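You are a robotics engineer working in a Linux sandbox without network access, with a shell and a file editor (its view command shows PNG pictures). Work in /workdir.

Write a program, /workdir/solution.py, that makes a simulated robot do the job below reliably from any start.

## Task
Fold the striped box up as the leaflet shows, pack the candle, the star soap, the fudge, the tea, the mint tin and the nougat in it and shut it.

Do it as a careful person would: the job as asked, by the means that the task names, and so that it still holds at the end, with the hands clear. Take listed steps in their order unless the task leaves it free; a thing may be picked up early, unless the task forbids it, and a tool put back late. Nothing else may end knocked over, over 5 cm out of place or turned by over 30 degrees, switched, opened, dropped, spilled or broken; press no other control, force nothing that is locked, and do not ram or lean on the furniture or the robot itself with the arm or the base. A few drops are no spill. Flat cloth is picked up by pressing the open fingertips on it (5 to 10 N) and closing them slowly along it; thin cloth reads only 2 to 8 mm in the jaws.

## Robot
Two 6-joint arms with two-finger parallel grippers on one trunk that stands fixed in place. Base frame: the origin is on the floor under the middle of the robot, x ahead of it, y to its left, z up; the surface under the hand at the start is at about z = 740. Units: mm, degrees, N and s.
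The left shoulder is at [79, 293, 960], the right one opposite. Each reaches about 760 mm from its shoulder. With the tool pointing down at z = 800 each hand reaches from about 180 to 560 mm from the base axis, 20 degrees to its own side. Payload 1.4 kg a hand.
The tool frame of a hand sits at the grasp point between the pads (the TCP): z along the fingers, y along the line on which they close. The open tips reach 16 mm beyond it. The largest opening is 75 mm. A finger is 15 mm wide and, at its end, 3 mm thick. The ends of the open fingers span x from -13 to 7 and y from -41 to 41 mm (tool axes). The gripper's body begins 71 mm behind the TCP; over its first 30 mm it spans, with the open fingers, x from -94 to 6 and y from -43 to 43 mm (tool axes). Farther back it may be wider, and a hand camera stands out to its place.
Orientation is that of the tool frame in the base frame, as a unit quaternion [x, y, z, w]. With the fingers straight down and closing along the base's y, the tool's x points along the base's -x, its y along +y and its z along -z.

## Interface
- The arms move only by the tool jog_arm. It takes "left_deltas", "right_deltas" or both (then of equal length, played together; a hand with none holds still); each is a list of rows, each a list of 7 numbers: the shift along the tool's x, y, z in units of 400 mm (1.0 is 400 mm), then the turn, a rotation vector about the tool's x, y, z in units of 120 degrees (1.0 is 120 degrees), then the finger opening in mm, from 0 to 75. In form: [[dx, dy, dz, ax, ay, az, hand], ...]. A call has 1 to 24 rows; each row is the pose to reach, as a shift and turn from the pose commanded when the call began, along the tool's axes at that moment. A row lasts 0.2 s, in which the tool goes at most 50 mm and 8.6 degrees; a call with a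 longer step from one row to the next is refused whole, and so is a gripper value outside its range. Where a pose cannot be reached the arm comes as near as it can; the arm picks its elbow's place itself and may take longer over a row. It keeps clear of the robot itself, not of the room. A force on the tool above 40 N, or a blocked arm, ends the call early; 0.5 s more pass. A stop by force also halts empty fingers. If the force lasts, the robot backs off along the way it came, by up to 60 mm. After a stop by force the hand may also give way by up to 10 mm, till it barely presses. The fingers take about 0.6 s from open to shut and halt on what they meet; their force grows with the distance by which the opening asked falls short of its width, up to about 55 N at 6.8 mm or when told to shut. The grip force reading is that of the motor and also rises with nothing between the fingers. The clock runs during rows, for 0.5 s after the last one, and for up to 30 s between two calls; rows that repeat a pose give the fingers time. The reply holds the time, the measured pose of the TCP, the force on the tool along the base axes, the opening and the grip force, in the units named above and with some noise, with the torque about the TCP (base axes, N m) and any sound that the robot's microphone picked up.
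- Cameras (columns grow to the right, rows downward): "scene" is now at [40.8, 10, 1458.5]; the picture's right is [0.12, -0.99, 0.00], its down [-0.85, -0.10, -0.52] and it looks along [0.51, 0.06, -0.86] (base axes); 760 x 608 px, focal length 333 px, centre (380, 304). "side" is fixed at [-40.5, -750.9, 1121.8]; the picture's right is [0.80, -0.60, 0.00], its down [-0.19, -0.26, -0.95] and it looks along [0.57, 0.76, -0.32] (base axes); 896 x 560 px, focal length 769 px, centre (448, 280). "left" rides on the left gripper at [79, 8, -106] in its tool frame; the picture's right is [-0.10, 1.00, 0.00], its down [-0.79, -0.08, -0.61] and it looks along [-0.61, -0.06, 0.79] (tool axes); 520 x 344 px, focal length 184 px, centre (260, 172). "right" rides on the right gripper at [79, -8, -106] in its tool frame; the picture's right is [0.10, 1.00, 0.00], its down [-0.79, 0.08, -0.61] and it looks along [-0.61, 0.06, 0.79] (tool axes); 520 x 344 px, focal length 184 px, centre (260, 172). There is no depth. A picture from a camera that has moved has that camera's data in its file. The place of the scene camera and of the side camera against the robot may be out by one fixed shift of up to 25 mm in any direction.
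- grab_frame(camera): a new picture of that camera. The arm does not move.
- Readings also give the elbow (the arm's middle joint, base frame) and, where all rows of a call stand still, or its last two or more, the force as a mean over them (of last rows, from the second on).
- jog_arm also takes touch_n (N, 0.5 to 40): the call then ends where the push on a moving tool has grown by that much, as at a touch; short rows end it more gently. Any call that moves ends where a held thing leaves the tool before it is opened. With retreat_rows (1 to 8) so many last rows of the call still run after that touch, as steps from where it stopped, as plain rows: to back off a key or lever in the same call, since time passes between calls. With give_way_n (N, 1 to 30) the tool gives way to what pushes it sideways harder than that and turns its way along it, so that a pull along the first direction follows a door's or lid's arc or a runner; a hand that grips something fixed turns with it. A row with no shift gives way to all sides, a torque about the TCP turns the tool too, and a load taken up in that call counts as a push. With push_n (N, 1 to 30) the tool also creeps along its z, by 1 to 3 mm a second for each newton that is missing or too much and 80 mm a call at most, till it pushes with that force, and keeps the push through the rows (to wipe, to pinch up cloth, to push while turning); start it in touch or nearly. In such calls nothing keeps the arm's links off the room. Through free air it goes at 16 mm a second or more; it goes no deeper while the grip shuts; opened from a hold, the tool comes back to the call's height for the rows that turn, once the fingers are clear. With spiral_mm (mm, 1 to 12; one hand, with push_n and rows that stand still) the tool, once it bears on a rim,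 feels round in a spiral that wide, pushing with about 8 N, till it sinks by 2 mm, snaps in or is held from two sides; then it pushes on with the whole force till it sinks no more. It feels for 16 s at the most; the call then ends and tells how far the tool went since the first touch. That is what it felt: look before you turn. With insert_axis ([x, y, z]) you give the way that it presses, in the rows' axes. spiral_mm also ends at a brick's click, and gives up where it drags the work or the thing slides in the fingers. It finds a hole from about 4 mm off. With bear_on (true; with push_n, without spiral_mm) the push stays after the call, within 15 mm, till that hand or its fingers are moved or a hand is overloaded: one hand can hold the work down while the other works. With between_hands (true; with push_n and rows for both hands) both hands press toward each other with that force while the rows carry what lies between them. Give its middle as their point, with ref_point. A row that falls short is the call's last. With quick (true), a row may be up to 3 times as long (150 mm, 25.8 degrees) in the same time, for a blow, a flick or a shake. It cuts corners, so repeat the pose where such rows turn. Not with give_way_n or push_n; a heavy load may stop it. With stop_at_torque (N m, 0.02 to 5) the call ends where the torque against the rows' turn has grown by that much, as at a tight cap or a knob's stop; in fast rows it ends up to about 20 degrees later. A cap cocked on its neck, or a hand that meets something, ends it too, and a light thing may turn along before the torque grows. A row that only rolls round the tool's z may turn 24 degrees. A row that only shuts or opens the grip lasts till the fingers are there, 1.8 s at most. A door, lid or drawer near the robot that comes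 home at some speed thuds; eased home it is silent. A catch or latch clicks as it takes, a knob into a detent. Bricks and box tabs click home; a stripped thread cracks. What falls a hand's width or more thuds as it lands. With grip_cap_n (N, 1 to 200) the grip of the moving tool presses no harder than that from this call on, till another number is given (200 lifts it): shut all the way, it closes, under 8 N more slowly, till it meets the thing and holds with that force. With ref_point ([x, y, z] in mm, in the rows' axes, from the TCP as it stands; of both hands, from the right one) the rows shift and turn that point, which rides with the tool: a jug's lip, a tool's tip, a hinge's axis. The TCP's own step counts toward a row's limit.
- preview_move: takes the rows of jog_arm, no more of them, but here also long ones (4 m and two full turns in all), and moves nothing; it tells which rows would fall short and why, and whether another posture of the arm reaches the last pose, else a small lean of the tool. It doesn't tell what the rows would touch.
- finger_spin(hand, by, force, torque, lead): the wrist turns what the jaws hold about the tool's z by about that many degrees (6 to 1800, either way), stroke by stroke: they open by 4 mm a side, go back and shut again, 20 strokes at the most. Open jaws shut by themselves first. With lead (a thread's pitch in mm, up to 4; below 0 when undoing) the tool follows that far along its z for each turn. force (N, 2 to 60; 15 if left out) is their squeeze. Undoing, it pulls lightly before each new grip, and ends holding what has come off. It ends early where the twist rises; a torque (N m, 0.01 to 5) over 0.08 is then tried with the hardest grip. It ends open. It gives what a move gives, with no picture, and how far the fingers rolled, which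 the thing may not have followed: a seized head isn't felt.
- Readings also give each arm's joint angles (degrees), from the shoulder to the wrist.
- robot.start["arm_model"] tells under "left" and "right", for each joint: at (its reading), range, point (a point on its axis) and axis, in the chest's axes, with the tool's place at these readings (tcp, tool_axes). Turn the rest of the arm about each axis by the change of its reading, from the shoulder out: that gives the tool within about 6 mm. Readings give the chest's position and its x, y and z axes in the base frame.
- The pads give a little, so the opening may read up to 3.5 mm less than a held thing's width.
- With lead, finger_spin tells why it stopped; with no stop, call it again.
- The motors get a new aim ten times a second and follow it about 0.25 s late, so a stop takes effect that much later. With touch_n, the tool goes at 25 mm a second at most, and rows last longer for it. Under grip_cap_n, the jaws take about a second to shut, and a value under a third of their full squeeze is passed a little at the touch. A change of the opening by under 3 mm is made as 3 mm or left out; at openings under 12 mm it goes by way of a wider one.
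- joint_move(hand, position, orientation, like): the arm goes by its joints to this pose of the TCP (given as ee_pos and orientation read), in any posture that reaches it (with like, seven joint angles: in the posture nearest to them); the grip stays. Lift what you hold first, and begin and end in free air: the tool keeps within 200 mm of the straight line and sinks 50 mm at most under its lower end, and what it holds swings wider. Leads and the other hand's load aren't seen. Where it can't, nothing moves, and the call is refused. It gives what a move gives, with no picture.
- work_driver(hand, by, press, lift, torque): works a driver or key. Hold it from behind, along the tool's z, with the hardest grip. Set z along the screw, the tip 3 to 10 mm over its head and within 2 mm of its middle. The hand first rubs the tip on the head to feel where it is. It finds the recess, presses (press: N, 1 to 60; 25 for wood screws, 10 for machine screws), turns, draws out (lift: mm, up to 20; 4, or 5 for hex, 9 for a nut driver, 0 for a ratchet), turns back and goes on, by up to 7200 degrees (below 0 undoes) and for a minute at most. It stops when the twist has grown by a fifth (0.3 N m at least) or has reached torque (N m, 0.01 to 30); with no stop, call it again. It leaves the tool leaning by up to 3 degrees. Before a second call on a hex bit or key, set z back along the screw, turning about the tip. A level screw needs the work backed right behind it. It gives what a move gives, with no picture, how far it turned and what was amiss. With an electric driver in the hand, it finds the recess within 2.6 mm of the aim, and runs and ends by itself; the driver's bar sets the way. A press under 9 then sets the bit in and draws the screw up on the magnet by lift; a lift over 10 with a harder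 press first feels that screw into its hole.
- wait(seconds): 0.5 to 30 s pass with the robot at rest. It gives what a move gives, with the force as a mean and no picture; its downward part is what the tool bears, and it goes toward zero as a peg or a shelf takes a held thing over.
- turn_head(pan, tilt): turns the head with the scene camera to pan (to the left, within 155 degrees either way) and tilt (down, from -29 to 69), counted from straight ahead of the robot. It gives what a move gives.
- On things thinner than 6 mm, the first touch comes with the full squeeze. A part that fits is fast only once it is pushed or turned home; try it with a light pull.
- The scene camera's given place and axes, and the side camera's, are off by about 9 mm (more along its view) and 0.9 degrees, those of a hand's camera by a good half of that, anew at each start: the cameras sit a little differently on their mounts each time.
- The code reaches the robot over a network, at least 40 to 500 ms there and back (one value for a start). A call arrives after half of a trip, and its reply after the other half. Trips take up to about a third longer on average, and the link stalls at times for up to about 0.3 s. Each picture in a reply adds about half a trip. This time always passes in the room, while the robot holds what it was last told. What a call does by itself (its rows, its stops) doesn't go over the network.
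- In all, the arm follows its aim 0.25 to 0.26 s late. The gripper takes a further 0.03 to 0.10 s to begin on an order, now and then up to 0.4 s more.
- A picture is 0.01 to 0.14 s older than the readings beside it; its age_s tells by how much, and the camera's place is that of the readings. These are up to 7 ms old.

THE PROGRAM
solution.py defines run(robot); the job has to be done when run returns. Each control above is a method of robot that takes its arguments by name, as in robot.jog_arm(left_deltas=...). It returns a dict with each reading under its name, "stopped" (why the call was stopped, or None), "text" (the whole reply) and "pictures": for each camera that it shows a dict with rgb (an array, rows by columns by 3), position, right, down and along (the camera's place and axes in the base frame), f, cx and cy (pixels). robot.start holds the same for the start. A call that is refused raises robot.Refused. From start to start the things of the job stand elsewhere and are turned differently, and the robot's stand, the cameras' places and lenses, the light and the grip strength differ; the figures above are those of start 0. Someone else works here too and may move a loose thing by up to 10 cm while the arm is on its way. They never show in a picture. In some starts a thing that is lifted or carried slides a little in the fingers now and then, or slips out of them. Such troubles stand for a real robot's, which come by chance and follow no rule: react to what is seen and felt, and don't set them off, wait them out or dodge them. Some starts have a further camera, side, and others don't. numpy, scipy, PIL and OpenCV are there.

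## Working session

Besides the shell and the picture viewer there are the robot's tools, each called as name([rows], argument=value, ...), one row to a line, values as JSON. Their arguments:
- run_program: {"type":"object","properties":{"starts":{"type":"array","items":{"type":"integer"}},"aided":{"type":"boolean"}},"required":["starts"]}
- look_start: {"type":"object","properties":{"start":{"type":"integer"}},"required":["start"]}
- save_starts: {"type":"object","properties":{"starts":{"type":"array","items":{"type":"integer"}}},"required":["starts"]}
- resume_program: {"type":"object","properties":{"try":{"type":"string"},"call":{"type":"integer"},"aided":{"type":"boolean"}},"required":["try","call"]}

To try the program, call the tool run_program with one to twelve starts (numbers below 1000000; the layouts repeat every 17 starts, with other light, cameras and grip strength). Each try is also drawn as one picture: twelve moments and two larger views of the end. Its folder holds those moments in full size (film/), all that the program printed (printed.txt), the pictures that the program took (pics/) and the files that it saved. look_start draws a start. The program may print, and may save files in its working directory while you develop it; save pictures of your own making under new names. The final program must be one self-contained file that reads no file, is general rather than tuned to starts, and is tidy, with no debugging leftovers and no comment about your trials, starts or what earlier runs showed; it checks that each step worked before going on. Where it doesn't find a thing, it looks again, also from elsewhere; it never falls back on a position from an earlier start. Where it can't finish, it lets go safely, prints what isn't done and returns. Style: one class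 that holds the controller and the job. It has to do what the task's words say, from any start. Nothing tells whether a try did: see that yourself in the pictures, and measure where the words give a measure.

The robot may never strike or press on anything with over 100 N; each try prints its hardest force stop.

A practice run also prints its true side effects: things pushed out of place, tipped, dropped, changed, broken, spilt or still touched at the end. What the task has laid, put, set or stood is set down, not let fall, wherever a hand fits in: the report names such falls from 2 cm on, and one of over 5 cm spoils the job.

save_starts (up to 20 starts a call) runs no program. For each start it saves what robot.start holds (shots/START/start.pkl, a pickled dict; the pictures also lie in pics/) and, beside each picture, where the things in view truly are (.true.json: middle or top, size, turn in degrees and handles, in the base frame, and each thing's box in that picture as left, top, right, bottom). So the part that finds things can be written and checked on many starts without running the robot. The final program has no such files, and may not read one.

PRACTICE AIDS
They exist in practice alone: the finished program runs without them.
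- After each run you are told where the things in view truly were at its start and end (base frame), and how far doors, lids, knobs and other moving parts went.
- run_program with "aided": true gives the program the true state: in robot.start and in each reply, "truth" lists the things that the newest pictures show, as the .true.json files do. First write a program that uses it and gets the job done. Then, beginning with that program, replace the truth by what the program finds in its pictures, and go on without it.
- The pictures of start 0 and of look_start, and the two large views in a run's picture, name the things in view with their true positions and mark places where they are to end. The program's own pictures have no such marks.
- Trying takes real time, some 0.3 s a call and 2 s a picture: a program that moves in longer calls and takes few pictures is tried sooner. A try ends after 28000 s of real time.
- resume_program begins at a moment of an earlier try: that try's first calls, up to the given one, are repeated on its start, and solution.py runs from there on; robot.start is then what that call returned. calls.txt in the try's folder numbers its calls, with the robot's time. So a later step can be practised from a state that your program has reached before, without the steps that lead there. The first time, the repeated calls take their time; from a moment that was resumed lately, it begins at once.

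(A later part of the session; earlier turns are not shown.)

```bash
cd /workdir/dev; cat lid.py treats.py
```

```text
from fold import *
from treats import *


# How the lid may stand: open, sprung back more or less, or shut.
LID_STATES = [dict(back=back, lid=lid, flap=flap) for back, lid, flap in ((20, 2, 76), (25, 50, 70), (55, 50, 70), (82, 52, 70), (90, 90, 88))]


class Lid(Fold):
    # Back and lid

    def fold_back_ear(self, end):
        name, s = end + " back ear", SIGN[end]
        if self.angles[name] > 72:
            return
        stops = [[place([-s * u, -73, 22], stance(camera, 35, 90))] for u in (65, 50) for camera in (0, 30, -30)]
        stop, path = self.bring([("left", stops), ("right", self.ear_ways(end, "back", 154), stops[0][0])])
        self.approach("left", pose(-8 * V) @ stop[0], grip=0)
        self.go("left", [pose(-8 * V) @ stop[0], stop[0]], step=20)
        self.twist_panel(name, path, 154)
        self.go("left", pose(-8 * V) @ self.here("left"))
        self.rise("left", 85)
        self.check_ear(name)

    def hold_front(self):
        """The left hand takes the box by its front wall, unless it has it already."""
        if not self.holds_front():
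            holds = [[place([u, -67, 24], rot("y", 24) @ stance(0), (-3.5, 0, 16))] for u in (55, 20)]
            hold, = self.bring([("left", holds)])
            self.park("right")
            self.pinch("left", hold[0], force=28)

    def tow(self, *paths, later=(), tilt=0):
        """Takes the box by its front wall to where the right hand can go one of the ways, and returns that way.

        Later needs are for when the left hand has let go."""
        self.hold_front()
        grip = apply(inv(self.box), self.tip("left"))
        for _ in range(3):
            hold = self.here("left")
            needs = [("right", paths, hold)] * bool(paths) + list(later)
            if abs(self.box[2, 1] - sin(tilt)) < 0.1 and (found := self.ways_here(needs, FEET)):
                self.move("left", self.goal["left"], force=-UP * 8)
                self.box = pose((self.tip("left") - apply(self.box, grip)) * [1, 1, 0]) @ self.box
                return found[0]
            stands = self.route(needs, FEET, ("left", [[hold]]), 70, tilt)
            self.park("right")
            self.move("left", stands @ hold, force=[0 * UP] * len(stands), step=14, turn=4, rest=1)
            self.box = stands[-1]
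        raise Trouble("the box couldn't be brought to its place")

    def both(self, paths, **options):
        """Moves the hands together along poses, close to one another, in the frame of the box."""
        plans = {h: self.plan(h, [self.box @ T for T in path], step=48, turn=8.4)[0] for h, path in paths.items()}
        self.play(plans, **options)

    def raise_back_wall(self):
        hold = lambda back, tilt: self.grasp("flap", (-30, 280), -V, U, dict(back=back), tilt)
        backs = np.arange(0, 95, 2)
        path = self.tow(*([tipped(max(40 - back, 0)) @ hold(back, tilt) for back in backs] for tilt in (0, -15, -30)))
        left = [tipped(40 - back) @ self.here("left") for back in backs[:21]]
        self.approach("right", path[0] @ pose([0, 0, -50]), 260, grip=50)
        self.go("left", left[::-2], rest=1)
        flat, self.box = self.box, self.box @ tipped(40)
        self.pinch("right", tipped(-40) @ path[0], 0, opening=50)
        self.box = flat
        self.both(dict(left=left, right=path[:21]))
        self.go("right", path[21:], force=[-4 * self.box[:3, :3] @ T[:3, 2] for T in path[21:]], rest=8)
        self.rep("upright")
        self.check_card("right")
        self.go("right", path[-2:19:-1])
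        self.angles.update({"back": 33, "lid": 2, "near back ear": 86, "far back ear": 86})
        self.release("right", 0, 40)

    def sight_lid(self, path):
        """Looks at the lid from beside the start of a way to it, and moves that start to where the lid really hangs."""
        lid = frames(self.angles)["lid"]
        lookouts = sorted((path[0] @ pose([0, 0, -45], rot("z", roll)) for roll in (-55, -40, -25, 25, 40, 55)),
                          key=lambda T: -abs(T[:3, 0] @ lid[:3, 2] + 0.15))
        T, = self.way("right", [[T] for T in lookouts], self.here("left")) or [path[0] @ pose([0, 0, -45])]
        self.approach("right", T, 0, grip=60)
        self.locate("right", {"back": 6, "lid": 5}, 4, [dict(back=back, lid=2) for back in (18, 24, 30, 36, 44)], 0.8)
        moved = frames(self.angles)["lid"] @ inv(lid)
        return [blend(moved @ T, T, share) for T, share in zip(path, np.linspace(0, 1, len(path)))]

    def crease_wing(self, end, most=161):
        """The box is tipped forward meanwhile, which takes the lid up to where the right hand can turn."""
        name, s = end + " wing", SIGN[end]
        self.hold_front()
        self.angles["back"] = 30
        ways = [[self.grasp(name, (s * 124, 221), -V, -s * U, {name: turn}, -s * tilt) for turn in np.linspace(self.angles[name], most, 22)] for tilt in (25, 15, 35, 9)]
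        try:
            path = self.tow(*ways[:2], tilt=25)
        except Cramped:
            path = self.tow(*ways, tilt=33)
        self.twist_panel(name, self.sight_lid(path), most, 0)

    def crease_flap(self, most=136):
        self.hold_front()
        self.angles["back"] = min(self.angles["back"], 30)
        names = "back", "lid", "flap"
        stages = np.linspace([self.angles[name] for name in names], (12, 0, most), 20)
        twists = [[self.grasp("flap", (u, 282), -V, U, zip(names, stage), tilt) for stage in stages]
                  for u, tilt in ((25, 0), (0, 0), (8, -12), (-25, 0))]
        self.twist_panel("flap", self.sight_lid(self.tow(*twists)), most, 0)
        self.angles.update(back=17, lid=1)

    def set_box_down(self):
        """Leaves the box where it can be packed and shut."""
        drops = [("left", [self.drop_way(name, lean) for lean in (20, 32)]) for name in TREATS]
        self.tow(later=self.shut_needs() + drops)
        self.release("left")
        self.find_box()

    @staticmethod
    def lid_pose(back, lid, along, lean, width):
        """The right hand with its front finger on the outside of the lid, so far along from the hinge."""
        spot = apply(frames(dict(back=back, lid=lid))["lid"], [0, 122.5 + along, -1])
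        return place(spot, stance(0, lean, 270), (-3.5, width / 2 + 3, 16))

    def lid_course(self):
        """Up from behind the lid, over, and down till the wings are in and the rear finger is behind the back wall."""
        back, lid = max(self.angles["back"] - 12, 8), self.angles["lid"] * (self.angles["lid"] > 15)
        stops = [(back, lid, 120, 45, 0), (back / 2 + 45, lid, 120, 45, 0), (90, lid, 118, 35, 0),
                 (90, max(lid, 40), 118, 35, 0), (90, max(lid, 45), 66, 35, 75), (90, 65, 66, 35, 75)]
        return [stage for a, b in zip(stops, stops[1:]) for stage in np.linspace(a, b, 9)[:-1]] + stops[-1:]

    @staticmethod
    def guide_pose(v, z):
        """The left hand with its shut fingertips before the front wall or the flap."""
        return place([0, v, z], stance(0, 45, 90), (-3.5, -3, 16))

    def shut_needs(self):
        guide = [self.guide_pose(*spot) for spot in ((-80, 35), (-100, 90), (-45, 88), (-49, 70))]
        push = [self.lid_pose(*stage) for stage in [*self.lid_course(), (90, 90, 70, 14, 75)]]
        return [("left", [guide]), ("right", [push])]

    def shut_lid(self):
        """The right hand brings the lid over, the left one keeps the box in place and then steers the flap in."""
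        self.find_box()
        if self.is_shut():
            return
        self.bring(self.shut_needs())
        stages = self.lid_course()
        path, widths = [self.lid_pose(*stage) for stage in stages], [stage[-1] for stage in stages]
        self.approach("left", self.guide_pose(-80, 35), grip=0)
        self.go("left", [self.guide_pose(-80, 35), self.guide_pose(-63, 35)], step=20)
        self.swing("right", self.box @ pose([0, 45, 40]) @ path[0], grip=0)
        self.go("right", [pose(35 * V) @ path[0], path[0]], step=20, grip_cap_n=200)
        self.go("right", path[1:], grip=widths[1:], step=12, rest=1)
        self.rep("lid over")
        self.angles.update(back=90, lid=65)
        self.go("left", [self.guide_pose(-100, 40), self.guide_pose(-100, 90)], step=20)
        self.go("left", [self.guide_pose(-62, 92), self.guide_pose(-45, 88)], step=6, rest=1)
        self.rep("guiding", "left")
        self.both(dict(left=[self.guide_pose(*spot) for spot in np.linspace((-45, 88), (-49, 70), 6)],
                       right=[self.lid_pose(*stage) for stage in np.linspace(stages[-1], (90, 77, 68, 25, 75), 6)]))
        self.rep("entered", "left")
        self.go("left", self.guide_pose(-100, 75), step=15)
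        home = np.linspace((90, 77, 68, 25, 75), (90, 90, 70, 14, 75), 6)
        self.go("right", [self.lid_pose(*stage) for stage in home], force=-UP * 6, rest=3)
        self.rep("down")
        self.let_up("right", 110)
        self.angles.update(LID_STATES[-1])
        self.find_box(LID_STATES)
        self.rep("shut")
        if not self.is_shut():
            raise Trouble("the lid isn't shut")

    def is_shut(self):
        return self.angles["back"] > 72 and self.angles["back"] + self.angles["lid"] > 168
from setup import *
from collections import namedtuple

# Width between the fingers, height, coloured area of the top, corners (0: round), place in the box,
# the bounds of its colour and its least brightness, both relative to the table's, and how much of a disc it must fill.
Treat = namedtuple("Treat", "width height area corners slot low high light fill", defaults=[0])
TREATS = {"candle": Treat(37, 20, 750, 0, (-43, 28), (0.9, -0.3), (9, 9), 0.2),
          "star soap": Treat(26, 18, 980, 5, (43, 28), (0.08, -9), (0.43, -0.38), 0.8),
          "fudge": Treat(26, 19, 1220, 2, (0, 31), (0.44, -9), (0.95, -0.3), 0.2),
          "tea": Treat(38, 20, 1100, 4, (-43, -24), (-9, -9), (-0.45, -0.2), 0.2),
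          "mint tin": Treat(39, 18, 720, 0, (43, -24), (-9, 0.38), (-0.12, 9), 0.2),
          "nougat": Treat(24, 18, 1050, 2, (0, -26), (0.3, 0.13), (0.9, 9), 0.2)}
# How a treat looks when it lies upside down, where that differs: the tin is bare metal below.
UNDERSIDES = {"mint tin": TREATS["mint tin"]._replace(area=1150, low=(0.08, 0.02), high=(0.25, 0.17), light=0.6, fill=0.7)}
# Where a treat stands, and the heading on which the fingers close on it.
Find = namedtuple("Find", "foot across")


def treat_hold(name, foot, camera, lean, tilt=0):
    """The pose that holds a treat standing at a point, the star by two notches; the hand leans to its camera's side."""
    grip = foot + 13 * UP + 10 * (TREATS[name].corners == 5) * towards(camera)
    return place(grip, rot(towards(camera), tilt) @ stance(camera, lean, camera + 180), (-2, 0, 9))
```

```bash
cd /workdir/dev; cat core.py
```

```text
import re
from contextlib import suppress

import cv2
import numpy as np
from scipy.spatial.transform import Rotation

HANDS = ("left", "right")
U, V, UP = np.eye(3)
TIP = np.array([0.0, 0.0, 16.0])
DOWN = np.diag([-1.0, 1.0, -1.0])
# The joints that move; how stiff each is (N m a radian), and how far it sags unread (degrees for each N m).
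JOINTS = [0, 1, 3, 4, 5, 6]
STIFFNESS = np.array([220.0, 350.0, 190.0, 22.0, 14.0, 11.0])
SAG = np.array([0.0, 0.08, 0.03, 0.55, 0.9, 0.0])
# Balls (x, y, z, radius) that outline an arm, in the frames of the hand, each finger, the wrist and the forearm.
FLANK = [(-11, 37, -79, 8), (-48, 39, -85, 4), (-87, 41, -75, 6), (89, 17, -127, 3)]
SPINE = [(-101, 0, -85, 6), (98, 0, -120, 7), (70, 0, -125, 6), (29, 0, -122, 6), (-46, 0, -147, 28)]
FINGER = [(4, 3, 15, 3), (0, 13, -11, 5), (2, 25, -55, 5), (-46, 24, -33, 4), (-91, 21, -55, 7)]
HULL = [[(x, side * y, z, r) for x, y, z, r in FLANK for side in (1, -1)] + SPINE,
        FINGER, [(x, -y, z, r) for x, y, z, r in FINGER],
        [(4, 0, -3, 29), (-73, 0, 7, 31), (-30, 0, -9, 30), (-73, 0, -22, 29), (-2, 0, -71, 48)],
        [(21, 5, 17, 27), (-13, -8, 19, 32), (0, 5, -33, 40), (0, 13, -79, 31), (0, 18, -143, 34), (0, 6, -200, 35),
         (0, 0, -252, 50)]]
HULL_RADII = np.concatenate(HULL)[:, 3]


def pose(p=(0, 0, 0), R=np.eye(3)):
    T = np.zeros(np.broadcast_shapes(np.shape(p)[:-1], R.shape[:-2]) + (4, 4))
    T[..., :3, :3], T[..., :3, 3], T[..., 3, 3] = R, p, 1
    return T


def dot(a, b):
    return (a * b).sum(-1, keepdims=True)


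def cross(a, b):
    return a[..., [1, 2, 0]] * b[..., [2, 0, 1]] - a[..., [2, 0, 1]] * b[..., [1, 2, 0]]


def unit(v):
    v = np.asarray(v, float)
    return v / np.linalg.norm(v, axis=-1, keepdims=True)


def rot(axis, degrees):
    axis = np.eye(3)["xyz".index(axis)] if isinstance(axis, str) else unit(axis)
    return cv2.Rodrigues(axis * np.radians(degrees))[0]


def rotvec(R):
    return np.degrees(Rotation.from_matrix(R).as_rotvec())


def inv(T):
    return pose(-T[:3, :3].T @ T[:3, 3], T[:3, :3].T)


def apply(T, points):
    shift = T[..., None, :3, 3] if np.ndim(points) > 1 else T[..., :3, 3]
    return np.asarray(points, float) @ np.swapaxes(T[..., :3, :3], -1, -2) + shift


def about(point, axis, degrees):
    """A turn round an axis through a point."""
    R = rot(axis, degrees)
    return pose(np.asarray(point, float) - R @ point, R)


def twist(x):
    return pose(x[:3], cv2.Rodrigues(np.radians(np.asarray(x[3:6], float)))[0])


def blend(A, B, share):
    turn = Rotation.from_matrix(A[:3, :3].T @ B[:3, :3]).as_rotvec() * share
    return pose(A[:3, 3] + share * (B[:3, 3] - A[:3, 3]), A[:3, :3] @ cv2.Rodrigues(turn)[0])


def steps(A, B, shift, turn):
    """How many steps of at most this shift and turn lead from one pose to another."""
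    D = inv(A) @ B
    return int(np.ceil(max(np.linalg.norm(D[:3, 3]) / shift, np.linalg.norm(rotvec(D[:3, :3])) / turn, 0.01)))


def aim(fingers, camera):
    """A hand's orientation, from where its fingers point and on which side its camera is."""
    z = unit(fingers)
    x = unit(np.asarray(camera, float) - z * (z @ camera))
    return np.c_[x, np.cross(z, x), z]


def place(point, R, tip=TIP):
    """The pose that puts a spot on the hand at a point."""
    return pose(np.asarray(point, float) - R @ np.asarray(tip, float), R)


def sin(degrees):
    return np.sin(np.radians(degrees))


def cos(degrees):
    return np.cos(np.radians(degrees))


def atan(y, x):
    return np.degrees(np.arctan2(y, x))


def acos(x):
    return np.degrees(np.arccos(np.clip(x, -1, 1)))


class Trouble(Exception):
    """A step didn't work."""


class Cramped(Trouble):
    """There is no place on the table for a step."""


class Core:
    def __init__(self, robot):
        self.robot = robot
        self.state = robot.start
        self.clicks = 0
        self.carrying = False
        self.caution = {"body": 0, "other arm": 0}
        self.arm = {h: self.read_arm(robot.start["arm_model"][h], robot.start["chest position"]) for h in HANDS}
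        self.offset = {h: np.zeros(6) for h in HANDS}
        self.sent = {h: self.reading(h) for h in HANDS}
        self.grip = {h: 75.0 for h in HANDS}
        self.load = {h: np.zeros(3) for h in HANDS}
        self.goal = {h: self.hand(h) for h in HANDS}

    # The arms

    @staticmethod
    def read_arm(model, chest):
        at = np.array(model["at"])[JOINTS]
        p = np.array(model["point"])[JOINTS] + [0, 0, round(chest[2], -1)]
        axes = unit(np.array(model["axis"])[JOINTS])
        wrist = p[5] + axes[5] * ((p[4] - p[5]) @ axes[5])
        out = unit(np.r_[p[3, :2] - p[0, :2], 0])
        fore = p[3] - p[2]
        tcp = np.array(model["tcp"]) + [0, 0, round(chest[2], -1)]
        return dict(base=np.r_[p[0, :2], p[1, 2]], shoulder=(p[1] - p[0]) @ out,
                    upper=np.linalg.norm(p[2] - p[1]), fore=np.linalg.norm(fore),
                    kink=atan(fore @ out, fore[2]) - at[1] - at[2],
                    neck=np.linalg.norm(wrist - p[3]), wrist=np.array(model["tool_axes"]) @ (wrist - tcp),
                    range=np.array(model["range"])[JOINTS])

    def chain(self, h, q):
        """The hand's pose, and a point and an axis for each joint, at these joint angles."""
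        a, (turn, lift, bend, bow, swing, roll) = self.arm[h], np.moveaxis(q, -1, 0)[..., None]
        out, left = cos(turn) * U + sin(turn) * V, cos(turn) * V - sin(turn) * U
        lean = lambda angle: sin(angle) * out + cos(angle) * UP
        pitch = lift + bend + bow
        shoulder = a["base"] + a["shoulder"] * out
        elbow = shoulder + a["upper"] * lean(lift)
        knuckle = elbow + a["fore"] * lean(lift + bend + a["kink"])
        wrist = knuckle + a["neck"] * lean(pitch)
        z, pivot = lean(pitch) * sin(swing) + left * cos(swing), lean(pitch + 90)
        x = pivot * cos(roll) + cross(z, pivot) * sin(roll)
        R = np.stack([x, cross(z, x), z], -1)
        points = np.stack([a["base"] + 0 * z, shoulder, elbow, knuckle, wrist, wrist], -2)
        return pose(wrist - R @ a["wrist"], R), points, np.stack([UP + 0 * z, left, left, left, pivot, z], -2)

    def solve(self, h, T):
        """The joint angles for a pose; one that is too far away gets an elbow beyond its range."""
        a, x, z = self.arm[h], T[..., :3, 0], T[..., :3, 2]
        w = apply(T, a["wrist"]) - a["base"]
        turn = atan(dot(w, V), dot(w, U))
        out, left = cos(turn) * U + sin(turn) * V, cos(turn) * V - sin(turn) * U
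        pitch = atan(dot(z, out), dot(z, UP)) % 360
        r, s = dot(w, out) - a["shoulder"] - a["neck"] * sin(pitch), dot(w, UP) - a["neck"] * cos(pitch)
        c = (r * r + s * s - a["upper"] ** 2 - a["fore"] ** 2) / (2 * a["upper"] * a["fore"])
        bend = acos(c) - 1000 * np.maximum(c - 0.94, 0)
        lift = atan(r, s) - atan(a["fore"] * sin(bend), a["upper"] + a["fore"] * cos(bend))
        pivot = cos(pitch) * out - sin(pitch) * UP
        roll = atan(dot(x, cross(z, pivot)), dot(x, pivot))
        bow, swing = pitch - lift - bend + a["kink"], acos(dot(z, left))
        return np.concatenate([turn, lift, bend - a["kink"], bow, swing, roll], -1)

    def margin(self, h, q):
        """How many degrees the tightest joint has to spare."""
        low, high = self.arm[h]["range"].T
        return np.minimum(np.minimum(q - low, high - q).min(-1), q[..., 2] + self.arm[h]["kink"] - 20)

    def torques(self, h, q, force):
        """What the arm's weight, and a force at the fingertips, put on each joint (N m)."""
        T, points, axes = self.chain(h, q)
        torque = lambda point, push: dot(cross(point[..., None, :] - points, push[..., None, :]), axes)[..., 0] / 1000
        masses = [(1, points[..., 1:3, :].mean(-2), 1.3), (2, points[..., 2:4, :].mean(-2), 1.0),
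                  (4, points[..., 4, :], 0.85), (5, apply(T, [-40, 0, -90]), 0.65)]
        weight = sum((np.arange(6) <= j) * torque(middle, -9.8 * mass * UP) for j, middle, mass in masses)
        return weight, torque(apply(T, TIP), force)

    def true_pose(self, h, read):
        """Where a hand really is when its pose reads like this."""
        q = self.solve(h, read)
        return self.chain(h, q + self.offset[h] + SAG * self.torques(h, q, 0 * UP)[0])[0]

    def command(self, h, T, force=0 * UP):
        """The pose and joint angles to ask for, so that the soft arm takes a true pose and pushes with a force."""
        q = self.solve(h, T)
        weight, push = self.torques(h, q, force)
        q = q - self.offset[h] - SAG * weight + np.degrees(push / STIFFNESS)
        return self.chain(h, q)[0], q

    def within_reach(self, h, T, force, width):
        """The command for a true pose; where that can't be had, turned about the fingertips as little as need be."""
        for turns, room in ([0], 3), (range(2, 13, 2), 3), (range(0, 31, 2), -np.inf):
            turned = [about(apply(T, TIP), axis, turn) @ T for turn in turns for axis in (U, V, UP, -U, -V, -UP)]
            C, q = self.command(h, np.array(turned), force)
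            gap = self.body_gap(self.hull(h, q, width), HULL_RADII)
            good = (self.margin(h, q) > 0.5) & (gap > room + self.caution["body"])
            if good.any():
                return C[good.argmax()]
        raise Trouble(f"the {h} hand can't reach {T[:3, 3].round()}")

    def reading(self, h):
        return pose(self.state[h + "_ee_pos"], Rotation.from_quat(self.state[h + "_orientation"]).as_matrix())

    def hand(self, h):
        return self.true_pose(h, self.reading(h))

    def force(self, h):
        return np.array(self.state.get(h + "_mean force", self.state[h + "_wrist_force"]))

    def call(self, name, **args):
        reply = getattr(self.robot, name)(**args)
        if "t" in reply:
            self.state = reply
            self.clicks += sum(line.count("click") for line in reply["text"].splitlines() if line.startswith("heard"))
        return reply

    def play(self, rows, grips=None, **options):
        """Runs lists of commanded poses, one list a hand. Raises where they are cut short."""
        count = max(map(len, rows.values()))
        fill = lambda items: list(items) + list(items[-1:]) * (count - len(items))
        todo = {h: list(zip(fill(poses), fill((grips or {}).get(h) or [self.grip[h]]))) for h, poses in rows.items()}
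        while any(todo.values()):
            gap, args = max(steps(self.sent[h], todo[h][0][0], 49, 8.5) for h in rows), {}
            for h in rows:
                T, width = todo[h][0]
                todo[h] = [(blend(self.sent[h], T, k / gap), width) for k in range(1, gap)] + todo[h]
                deltas = [(inv(self.sent[h]) @ T, width) for T, width in todo[h][:24]]
                args[h + "_deltas"] = [[*map(float, D[:3, 3] / 400), *map(float, rotvec(D[:3, :3]) / 120), float(np.clip(w, 0, 75))] for D, w in deltas]
            reply = self.call("jog_arm", **args, **options)
            short = [line for line in reply["text"].splitlines() if "out of reach" in line or "blocked" in line]
            why = reply["stopped"] or next(iter(short), None)
            for h in rows:
                T, self.grip[h] = todo[h][:24][-1]
                self.sent[h] = self.reading(h) if why else T
            for h in HANDS if why else ():
                self.sync(h)
            done = 24
            if why and "held thing left" in why and not self.carrying:
                done = min(int(re.search(r"row (\d+)", reply["text"]).group(1)), *map(len, todo.values())) - 1
            elif why:
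                self.caution = {part: extra + 3 * (part in why) for part, extra in self.caution.items()}
                for h in rows:
                    self.goal[h], self.load[h] = self.true_pose(h, self.sent[h]), np.zeros(3)
                    self.grip[h] = self.state[h + "_width"]
                raise Trouble(why)
            todo = {h: left[done:] for h, left in todo.items()}
        return reply

    def plan(self, h, path, grip=None, force=None, step=40, turn=7.5):
        """Rows straight through true poses; grip and force (the push, base axes) hold for the end or for each pose."""
        path = [path] if isinstance(path, np.ndarray) and path.ndim == 2 else list(path)
        force = np.zeros(3) if force is None else np.asarray(force, float)
        forces = force if force.ndim == 2 else np.linspace(self.load[h], force, len(path) + 1)[1:]
        gradual = np.ndim(grip) > 0
        grips = grip if gradual else [self.grip[h] if grip is None else grip] * len(path)
        rows, widths = [self.sent[h]], []
        last, push, width = self.goal[h], self.load[h], self.grip[h]
        for T, next_push, next_width in zip(path, forces, grips):
            count = steps(last, T, step, turn)
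            for share in np.arange(1, count + 1) / count:
                C = self.within_reach(h, blend(last, T, share), push + share * (next_push - push), max(width, next_width))
                parts = steps(rows[-1], C, 48, 8.4)
                rows += [blend(rows[-1], C, k / parts) for k in range(1, parts + 1)]
                widths += [width + share * (next_width - width) if gradual else next_width] * parts
            last, push, width = T, next_push, next_width
        self.goal[h], self.load[h] = last, push
        return rows[1:], widths

    def move(self, h, path, grip=None, force=None, step=40, turn=7.5, rest=0, **options):
        rows, widths = self.plan(h, path, grip, force, step, turn)
        return self.play({h: rows + rows[-1:] * rest}, {h: widths}, **options)

    def sync(self, h):
        """Makes the robot's commanded pose the one that the program keeps."""
        T = self.sent[h]
        with suppress(self.robot.Refused):
            self.call("joint_move", hand=h, position=T[:3, 3].tolist(), orientation=Rotation.from_matrix(T[:3, :3]).as_quat().tolist())
```

```bash
cd /workdir/dev; cat sight.py
```

```text
from core import *
from scipy.optimize import least_squares

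# The height of the table, and the thickness of the card and of the board.
TABLE, CARD, BOARD = 740.0, 1.5, 9.0


def mirrored(points):
    return [(-u, v) for u, v in points[::-1]]


def symmetric(points):
    return points + mirrored(points)


def cut_blank():
    """The panels of the blank as name: (parent, point on the crease, fold axis, outline)."""
    panels = {"base": (None, (0, 0), (1, 0), symmetric([(91, -69.5), (91, 69.5)])),
              "front": ("base", (0, -69.5), (-1, 0), symmetric([(91, -121.5), (91, -69.5)])),
              "top": ("front", (0, -121.5), (-1, 0), symmetric([(88.5, -126.4), (88.5, -121.5)])),
              "inner": ("top", (0, -126.4), (-1, 0), symmetric([(85.3, -176.8), (88.5, -126.4)])),
              "back": ("base", (0, 69.5), (1, 0), symmetric([(91, 69.5), (91, 122.5)])),
              "lid": ("back", (0, 122.5), (1, 0), symmetric([(87.7, 122.5), (87.7, 254)])),
              "flap": ("lid", (0, 254), (1, 0), symmetric([(82, 254), (72, 299.3)]))}
    side = [(91, -67.2), (143, -67.2), (143, 67.2), (91, 67.2)]
    front_ear = [(92.3, -127.3), (130.5, -127.3), (141.2, -108), (141.2, -67.2), (92.3, -67.2)]
    back_ear = [(92.3, 67.2), (141.2, 67.2), (141.2, 103), (130.5, 124), (92.3, 124)]
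    wing = [(87.7, 124.5), (103.9, 130.5), (118.4, 146), (132.5, 174.5), (132.5, 232.4), (87.7, 250)]
    for s, end, way in ((1, "near", list), (-1, "far", mirrored)):
        panels[end + " side"] = ("base", (91 * s, 0), (0, -s), way(side))
        panels[end + " front ear"] = (end + " side", (0, -67.2), (-1, 0), way(front_ear))
        panels[end + " back ear"] = (end + " side", (0, 67.2), (1, 0), way(back_ear))
        panels[end + " wing"] = ("lid", (87.7 * s, 0), (0, -s), way(wing))
    return panels


PANELS = cut_blank()


def frames(angles):
    """Where each panel lies in the frame of the box."""
    found = {"base": pose(UP * CARD / 2)}
    for name, (parent, point, axis, _) in list(PANELS.items())[1:]:
        found[name] = found[parent] @ about([*point, 0], [*axis, 0], angles.get(name, 0))
    return found


def carried(name, by):
    """Whether a panel moves when another one is folded."""
    return name is not None and (name == by or carried(PANELS[name][0], by))


def rim(step):
    """Points along all panel edges: panel, place and outward normal, in the flat blank."""
    names, points, normals = [], [], []
    for name, (_, _, _, outline) in PANELS.items():
        for a, b in zip(np.array(outline, float), np.roll(outline, -1, 0)):
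            count = int(np.linalg.norm(b - a) / step)
            for i in range(count):
                names.append(name)
                points.append([*(a + (b - a) * (i + 0.5) / count), 0])
                normals.append(unit([b[1] - a[1], a[0] - b[0], 0]))
    return np.array(names), np.array(points), np.array(normals)


RIM = rim(5)


def covered(eye, points, placed):
    """Which lines of sight, from the eye through the points, meet a panel."""
    met = np.zeros(len(points), bool)
    for name, T in placed.items():
        start, way = apply(inv(T), eye), (points - eye) @ T[:3, :3]
        far = -start[2] / np.where(abs(way[:, 2]) < 1e-9, 1e-9, way[:, 2])
        spot = start[:2] + far[:, None] * way[:, :2]
        outline = np.array(PANELS[name][3], float)
        edge, reach = np.roll(outline, -1, 0) - outline, spot[:, None] - outline
        inward = edge[:, 0] * reach[..., 1] - edge[:, 1] * reach[..., 0]
        met |= (far > 0) & (inward > -0.5 * np.linalg.norm(edge, axis=1)).all(1)
    return met


def project(view, C, points):
    local = (np.asarray(points, float) - C[:3, 3]) @ C[:3, :3]
    return local[..., :2] / np.maximum(local[..., 2:], 1) * view["f"] + view["centre"]


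def rays(view, C, pixels):
    flat = (np.asarray(pixels, float) - view["centre"]) / view["f"]
    return np.concatenate([flat, np.ones_like(flat[..., :1])], -1) @ C[:3, :3].T


def sample(image, pixels):
    return cv2.remap(image, np.clip(pixels, -9, 9999).astype(np.float32), None, cv2.INTER_LINEAR)


def blur(image, sigma):
    return cv2.GaussianBlur(image, (0, 0), sigma)


def disc(radius):
    return cv2.getStructuringElement(cv2.MORPH_ELLIPSE, (2 * radius + 1,) * 2)


def opened(mask, radius):
    return cv2.morphologyEx(mask.astype(np.uint8), cv2.MORPH_OPEN, disc(radius))


def closed(mask, radius):
    return cv2.morphologyEx(mask.astype(np.uint8), cv2.MORPH_CLOSE, disc(radius))


def outlines(mask):
    return cv2.findContours(mask, cv2.RETR_EXTERNAL, cv2.CHAIN_APPROX_NONE)[0]


def table_colour(chroma, light):
    """The chroma and brightness of the table, which is the greenest of the large pale surfaces in a picture."""
    green, pale = -chroma.sum(2), light > 0.45 * np.percentile(light, 80)
    low, high = np.percentile(green[pale], (90, 96))
    seed = np.median(chroma[pale & (green >= low) & (green <= high)], 0)
    table = pale & (chroma - seed < (0.11, 0.09)).all(2) & (green < high + 0.15)
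    top = table & (green >= np.median(green[table]))
    return np.median(chroma[top], 0), np.median(light[top])


def level(T):
    """A pose laid flat on the table."""
    return pose([*T[:2, 3], TABLE], rot("z", heading(T[:3, 0])))


def heading(v):
    return atan(v[1], v[0])


def nudge(x, pivot):
    return pose(pivot) @ twist(x) @ pose(-np.asarray(pivot, float))


def nominal_mount(h):
    """Where a hand's camera is said to sit in the tool frame."""
    s = 1 if h == "left" else -1
    u, _, v = np.linalg.svd([[-0.097 * s, -0.787, -0.609], [0.995, -0.077 * s, -0.06 * s], [0, -0.612, 0.791]])
    return pose([79.5, 7.77 * s, -106.3], u @ v)


class Sight(Core):
    def __init__(self, robot):
        super().__init__(robot)
        self.mount = {h: nominal_mount(h) for h in HANDS}
        self.head = np.eye(4)
        self.tint, self.optics = {}, {}
        self.box = None
        self.angles = dict.fromkeys(list(PANELS)[1:], 0.0)
        self.sightings, self.tips, self.stands = [], [], []
        self.errors = np.zeros(30)

    # Pictures

    def look(self, camera):
        return self.prepare(camera, self.call("grab_frame", camera=camera)["pictures"][camera])

    def prepare(self, camera, picture):
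        """Adds to a picture its colours relative to the table's, which the camera's cast doesn't change.

        In the pictures of a head camera that is washed out, nothing counts as lit; the hands look instead."""
        rgb = np.asarray(picture["rgb"], np.float32) + 1
        chroma = lambda image: np.log(image[..., ::2] / image[..., 1:2])
        soft, fine = chroma(blur(rgb, 2.0)), chroma(blur(rgb, 0.8))
        light = blur(rgb.mean(2), 1.5)
        if camera not in self.tint:
            tint, bright = table_colour(soft, light)
            washed_out = camera not in HANDS and (rgb[..., 1] > 250).mean() > 0.3
            self.tint[camera] = tint, np.inf if washed_out else bright
        tint, bright = self.tint[camera]
        soft, fine = soft - tint, fine - tint
        lit = cv2.erode((light > 0.35 * bright).astype(np.float32), np.ones((3, 3)))
        card = np.clip((soft[..., 1] - 0.45 * abs(soft[..., 0] - 0.02) - 0.035) / 0.02, -1, 1) * lit
        given = pose(picture["position"], np.c_[picture["right"], picture["down"], picture["along"]])
        self.optics[camera] = dict(camera=camera, f=picture["f"], centre=np.array([picture["cx"], picture["cy"]]) - 0.5)
        return dict(self.optics[camera], given=given, joints={h: self.solve(h, self.reading(h)) for h in HANDS},
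                    rgb=rgb, chroma=soft, lit=lit, card=card, paler=np.clip(fine[..., 1] + 0.5 * fine[..., 0], -0.05, 0.18))

    def camera(self, view):
        """The true pose of the camera that took a picture."""
        h = view["camera"]
        if h not in HANDS:
            return view["given"] @ self.head
        return self.true_pose(h, view["given"] @ inv(nominal_mount(h))) @ self.mount[h]

    def silhouette(self, view, C, angles):
        """The rim points that a camera sees against the background, with their pixels and outward directions.

        Walls that are seen at a glance are left out: they take on the table's colour."""
        placed = frames(angles)
        names, flat, normals = RIM
        T = np.array([placed[name] for name in names])
        points = np.einsum("nij,nj->ni", T[:, :3, :3], flat) + T[:, :3, 3]
        out, face = np.einsum("nij,nj->ni", T[:, :3, :3], normals), T[:, :3, 2]
        pixels = project(view, C, points)
        along = project(view, C, points + np.cross(face, out)) - pixels
        across = unit(np.c_[along[:, 1], -along[:, 0]] + 1e-9)
        across *= np.sign(((project(view, C, points + out) - pixels) * across).sum(1))[:, None]
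        outer_face = np.sign(((project(view, C, points + face) - pixels) * across).sum(1))[:, None]
        points = points + face * CARD / 2 * outer_face
        keep = ((points - C[:3, 3]) @ C[:3, 2] > 30) & (abs(pixels - view["centre"]) < view["centre"] + 40).all(1)
        for gap in (2, 6):
            keep &= ~covered(C[:3, 3], C[:3, 3] + rays(view, C, pixels + gap * across), placed)
        inside = C[:3, 3] + rays(view, C, pixels - 2 * across)
        facing = lambda name, T: T[:3, 2] @ unit(C[:3, 3] - apply(T, [*np.mean(PANELS[name][3], 0), 0]))
        low, high = (-0.35, 0.15) if view["camera"] in HANDS else (-0.6, 0)
        dim = {name: T for name, T in placed.items() if abs(T[2, 2]) < 0.5 and low < facing(name, T) < high}
        keep &= covered(C[:3, 3], inside, placed) & ~covered(C[:3, 3], inside, dim) & ~np.isin(names, list(dim))
        return names[keep], points[keep], project(view, C, points[keep]), across[keep], placed

    @staticmethod
    def edges(view, pixels, across, reach):
        """How far from each pixel, along its direction, the card ends; and where that could be seen at all."""
        spots = pixels[:, None] + across[:, None] * np.arange(-reach - 3, reach + 4)[:, None]
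        step = cv2.filter2D(sample(view["paler"], spots), -1, np.array([[1, 1, 1, 0, -1, -1, -1]]) / 3)[:, 3:-3]
        clear = cv2.erode(sample(view["lit"], spots), np.ones((1, 7)))[:, 3:-3] > 0.99
        step = step * clear
        window = np.hanning(6 * reach + 1)[2 * reach:4 * reach + 1]
        rows, best = np.arange(len(step)), np.clip((step * window).argmax(1), 1, 2 * reach - 1)
        before, peak, after = step[rows, best - 1], step[rows, best], step[rows, best + 1]
        shift = best - reach + np.clip(0.5 * (before - after) / np.minimum(before - 2 * peak + after, -1e-6), -1, 1)
        green = np.linalg.norm(sample(view["chroma"], spots[:, -2:-1])[:, 0], axis=1) < 0.07
        on_card = sample(view["card"], spots[:, -2:-1])[:, 0] > 0.5
        return shift, peak > 0.045, clear[:, reach] & (green | on_card)

    def fit(self, view, C, angles, spread, free=None, pivot=(0, 0, 0), reaches=(14, 9, 6, 4, 3, 3)):
        """Fits the camera's pose in the box's frame, and the free angles, to the outline of the card."""
        free = free or {}
        x, weight = np.zeros(6 + len(free)), np.diag(1 / np.square([*spread, *free.values()]))
        folded = lambda x: angles | {name: angles[name] + x[6 + i] for i, name in enumerate(free)}
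        for reach in reaches:
            seen = nudge(x, pivot) @ C
            names, points, pixels, across, placed = self.silhouette(view, seen, folded(x))
            if len(points) < 10:
                return dict(C=C, angles=angles, guess=angles, share=0, count=0, sigma=dict(free))
            shift, found, open_to_view = self.edges(view, pixels, across, reach)
            local = (points - seen[:3, 3]) @ seen[:3, :3]
            slope = np.c_[across, -(across * local[:, :2]).sum(1) / local[:, 2]]
            slope = slope * view["f"] / local[:, 2:] @ seen[:3, :3].T
            J = [-slope, -np.radians(np.cross(points - pivot - x[:3], slope))]
            for name in free:
                _, point, axis, _ = PANELS[name]
                sweep = np.cross(placed[name][:3, :3] @ [*axis, 0], points - apply(placed[name], [*point, 0]))
                J.append((np.radians((sweep * slope).sum(1)) * [carried(other, name) for other in names])[:, None])
            J, scale, change = np.hstack(J), max(reach / 4, 0.7), np.zeros_like(x)
            for _ in range(6):
                miss = shift - J @ change
                trust = found / (scale ** 2 + miss ** 2) / 4
                information = J.T @ (J * trust[:, None])
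                change = np.linalg.solve(information + weight, J.T @ (trust * shift) - weight @ x)
            x = x + change
        good = found & (abs(miss) < 1.5)
        sigma = np.sqrt(np.diag(np.linalg.inv(information + weight)))
        return dict(C=nudge(x, pivot) @ C, angles=folded(x), guess=angles,
                    share=(good & open_to_view).sum() / max(open_to_view.sum(), 1), count=good.sum(),
                    sigma=dict(zip(free, sigma[6:])), information=information[:6, :6])

    def search(self, view, C, angles, radius, turn, step=8):
        """Slides and turns the model to where the picture shows card inside its outline and none outside."""
        _, points, pixels, across, _ = self.silhouette(view, C, angles)
        if len(points) < 10:
            return C
        depth = ((points - C[:3, 3]) @ C[:3, 2])[:, None]
        pick = slice(None, None, len(points) // 120 + 1)
        inside, outside = ((C[:3, 3] + rays(view, C, pixels + gap * across * view["f"] / depth) * depth)[pick] for gap in (-step, step))
        line = np.arange(-(radius // step), radius // step + 1) * step
        shifts = np.stack([*np.meshgrid(line, line), np.zeros((len(line),) * 2)], -1).reshape(-1, 1, 3)
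        best = -np.inf, C
        for angle in np.arange(-(turn // 3), turn // 3 + 1) * 3:
            R = rot("z", angle)
            score = sum(sign * sample(view["card"], project(view, C, ring @ R.T + shifts)).sum(1) for sign, ring in ((1, inside), (-1, outside)))
            score = score - 0.02 * (np.linalg.norm(shifts[:, 0], axis=1) + abs(angle))
            if score.max() > best[0]:
                best = score.max(), inv(pose(shifts[score.argmax(), 0], R)) @ C
        return best[1]

    def from_above(self, view, image, corner, size, z=TABLE, scale=2):
        """A map of a level plane: rows along x and columns along y from the corner, so many mm a cell."""
        x, y = np.meshgrid(*(c + scale * np.arange(s // scale) for c, s in zip(corner, size)), indexing="ij")
        return sample(image, project(view, self.camera(view), np.dstack([x, y, np.full(x.shape, z)])))

    def find_card(self, view):
        """The best fit of the box, as it is folded now, anywhere on the table; or None."""
        corner = np.array([80, -700])
        card = self.from_above(view, view["card"], corner, (800, 1100)) > 0
        card = cv2.morphologyEx(card.astype(np.uint8), cv2.MORPH_OPEN, np.ones((7, 7)))
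        count, _, stats, middles = cv2.connectedComponentsWithStats(card)
        if count < 2:
            return None
        middle, fits = corner + 2 * middles[1 + stats[1:, 4].argmax()][::-1], []
        for yaw in range(0, 360, 45):
            guess = pose([*middle, TABLE], rot("z", yaw)) @ pose(-self.card_points().mean(0) * V)
            C = self.search(view, inv(guess) @ self.camera(view), self.angles, 64, 24)
            fits.append(self.fit(view, C, self.angles, (15, 15, 8, 1, 1, 4), reaches=(8, 5, 3, 3)))
        best = max(fits, key=lambda fit: fit["count"])
        return best if best["share"] > 0.7 and best["count"] > 90 else None

    # Calibration

    def note_fingertips(self, view):
        """Keeps where a hand's picture shows its own fingertips, which ties the camera to the hand."""
        h = view["camera"]
        for side in (-1, 1):
            tip = np.array([5.8, side * (self.state[h + "_width"] / 2 + 1.4), 16])
            left, top = (project(view, self.mount[h], tip) - 16).astype(int)
            patch = cv2.resize(view["rgb"][top:top + 46, left:left + 32].mean(2), None, fx=4, fy=4, interpolation=cv2.INTER_CUBIC)
            dark, bright = np.percentile(patch[-24:], 5), np.median(patch[:40])
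            labels = cv2.connectedComponents((patch < (dark + bright) / 2).astype(np.uint8))[1]
            if bright - dark > 50 and labels[-1].any():
                rows, columns = np.nonzero(labels == np.bincount(labels[-1])[1:].argmax() + 1)
                if rows.min() > 0:
                    apex = np.array([columns[rows < rows.min() + 4].mean() + 0.5, rows.min()])
                    apex = np.array([left, top]) + apex / 4 - 0.5
                    self.tips.append((h, tip, (apex - view["centre"]) / view["f"]))

    def note_sighting(self, view, fit):
        loose = np.diag(np.square([0.7, 0.7, 0.5, 0.12, 0.12, 0.15]))
        root = np.linalg.cholesky(np.linalg.inv(np.linalg.inv(fit["information"] + 1e-4 * np.eye(6)) + loose)).T
        self.sightings.append((dict(camera=view["camera"], given=view["given"]), len(self.stands) - 1, fit["C"], root))

    def adopt(self, errors):
        self.errors = errors
        for h, part in zip(HANDS, errors[:24].reshape(2, 12)):
            self.offset[h], self.mount[h] = part[:6], nominal_mount(h) @ twist(part[6:])
        self.head = twist(errors[24:])

    def adjust(self):
        """Finds the joint offsets, the cameras' seats and the blank's stands that agree best with all sightings."""
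        usual = np.array([3, 3, 3, 3, 3, 3, 5, 5, 5, 0.6, 0.6, 0.6] * 2 + [12, 12, 12, 0.9, 0.9, 0.9])
        stand = lambda x, i: self.stands[i] @ twist([*x[30 + 3 * i:32 + 3 * i], 0, 0, 0, x[32 + 3 * i]])

        def misses(x):
            self.adopt(x[:30])
            rows = [x[:30] / usual, x[30:] / 200]
            for view, i, C, root in self.sightings:
                D = inv(stand(x, i)) @ self.camera(view) @ inv(C)
                rows.append(root @ np.r_[D[:3, 3], np.degrees(cv2.Rodrigues(D[:3, :3])[0].ravel())])
            for h, tip, seen in self.tips:
                local = apply(inv(self.mount[h]), tip)
                rows.append((local[:2] / local[2] - seen) * 250)
            return np.concatenate(rows)

        before = {h: self.command(h, self.goal[h])[0] for h in HANDS}
        guess = np.r_[self.errors, np.zeros(3 * len(self.stands))]
        x = least_squares(misses, guess, loss="soft_l1", f_scale=2, max_nfev=12).x
        self.adopt(x[:30])
        self.stands = [stand(x, i) for i in range(len(self.stands))]
        self.box = self.stands[-1]
        self.goal = {h: self.true_pose(h, before[h]) for h in HANDS}
```

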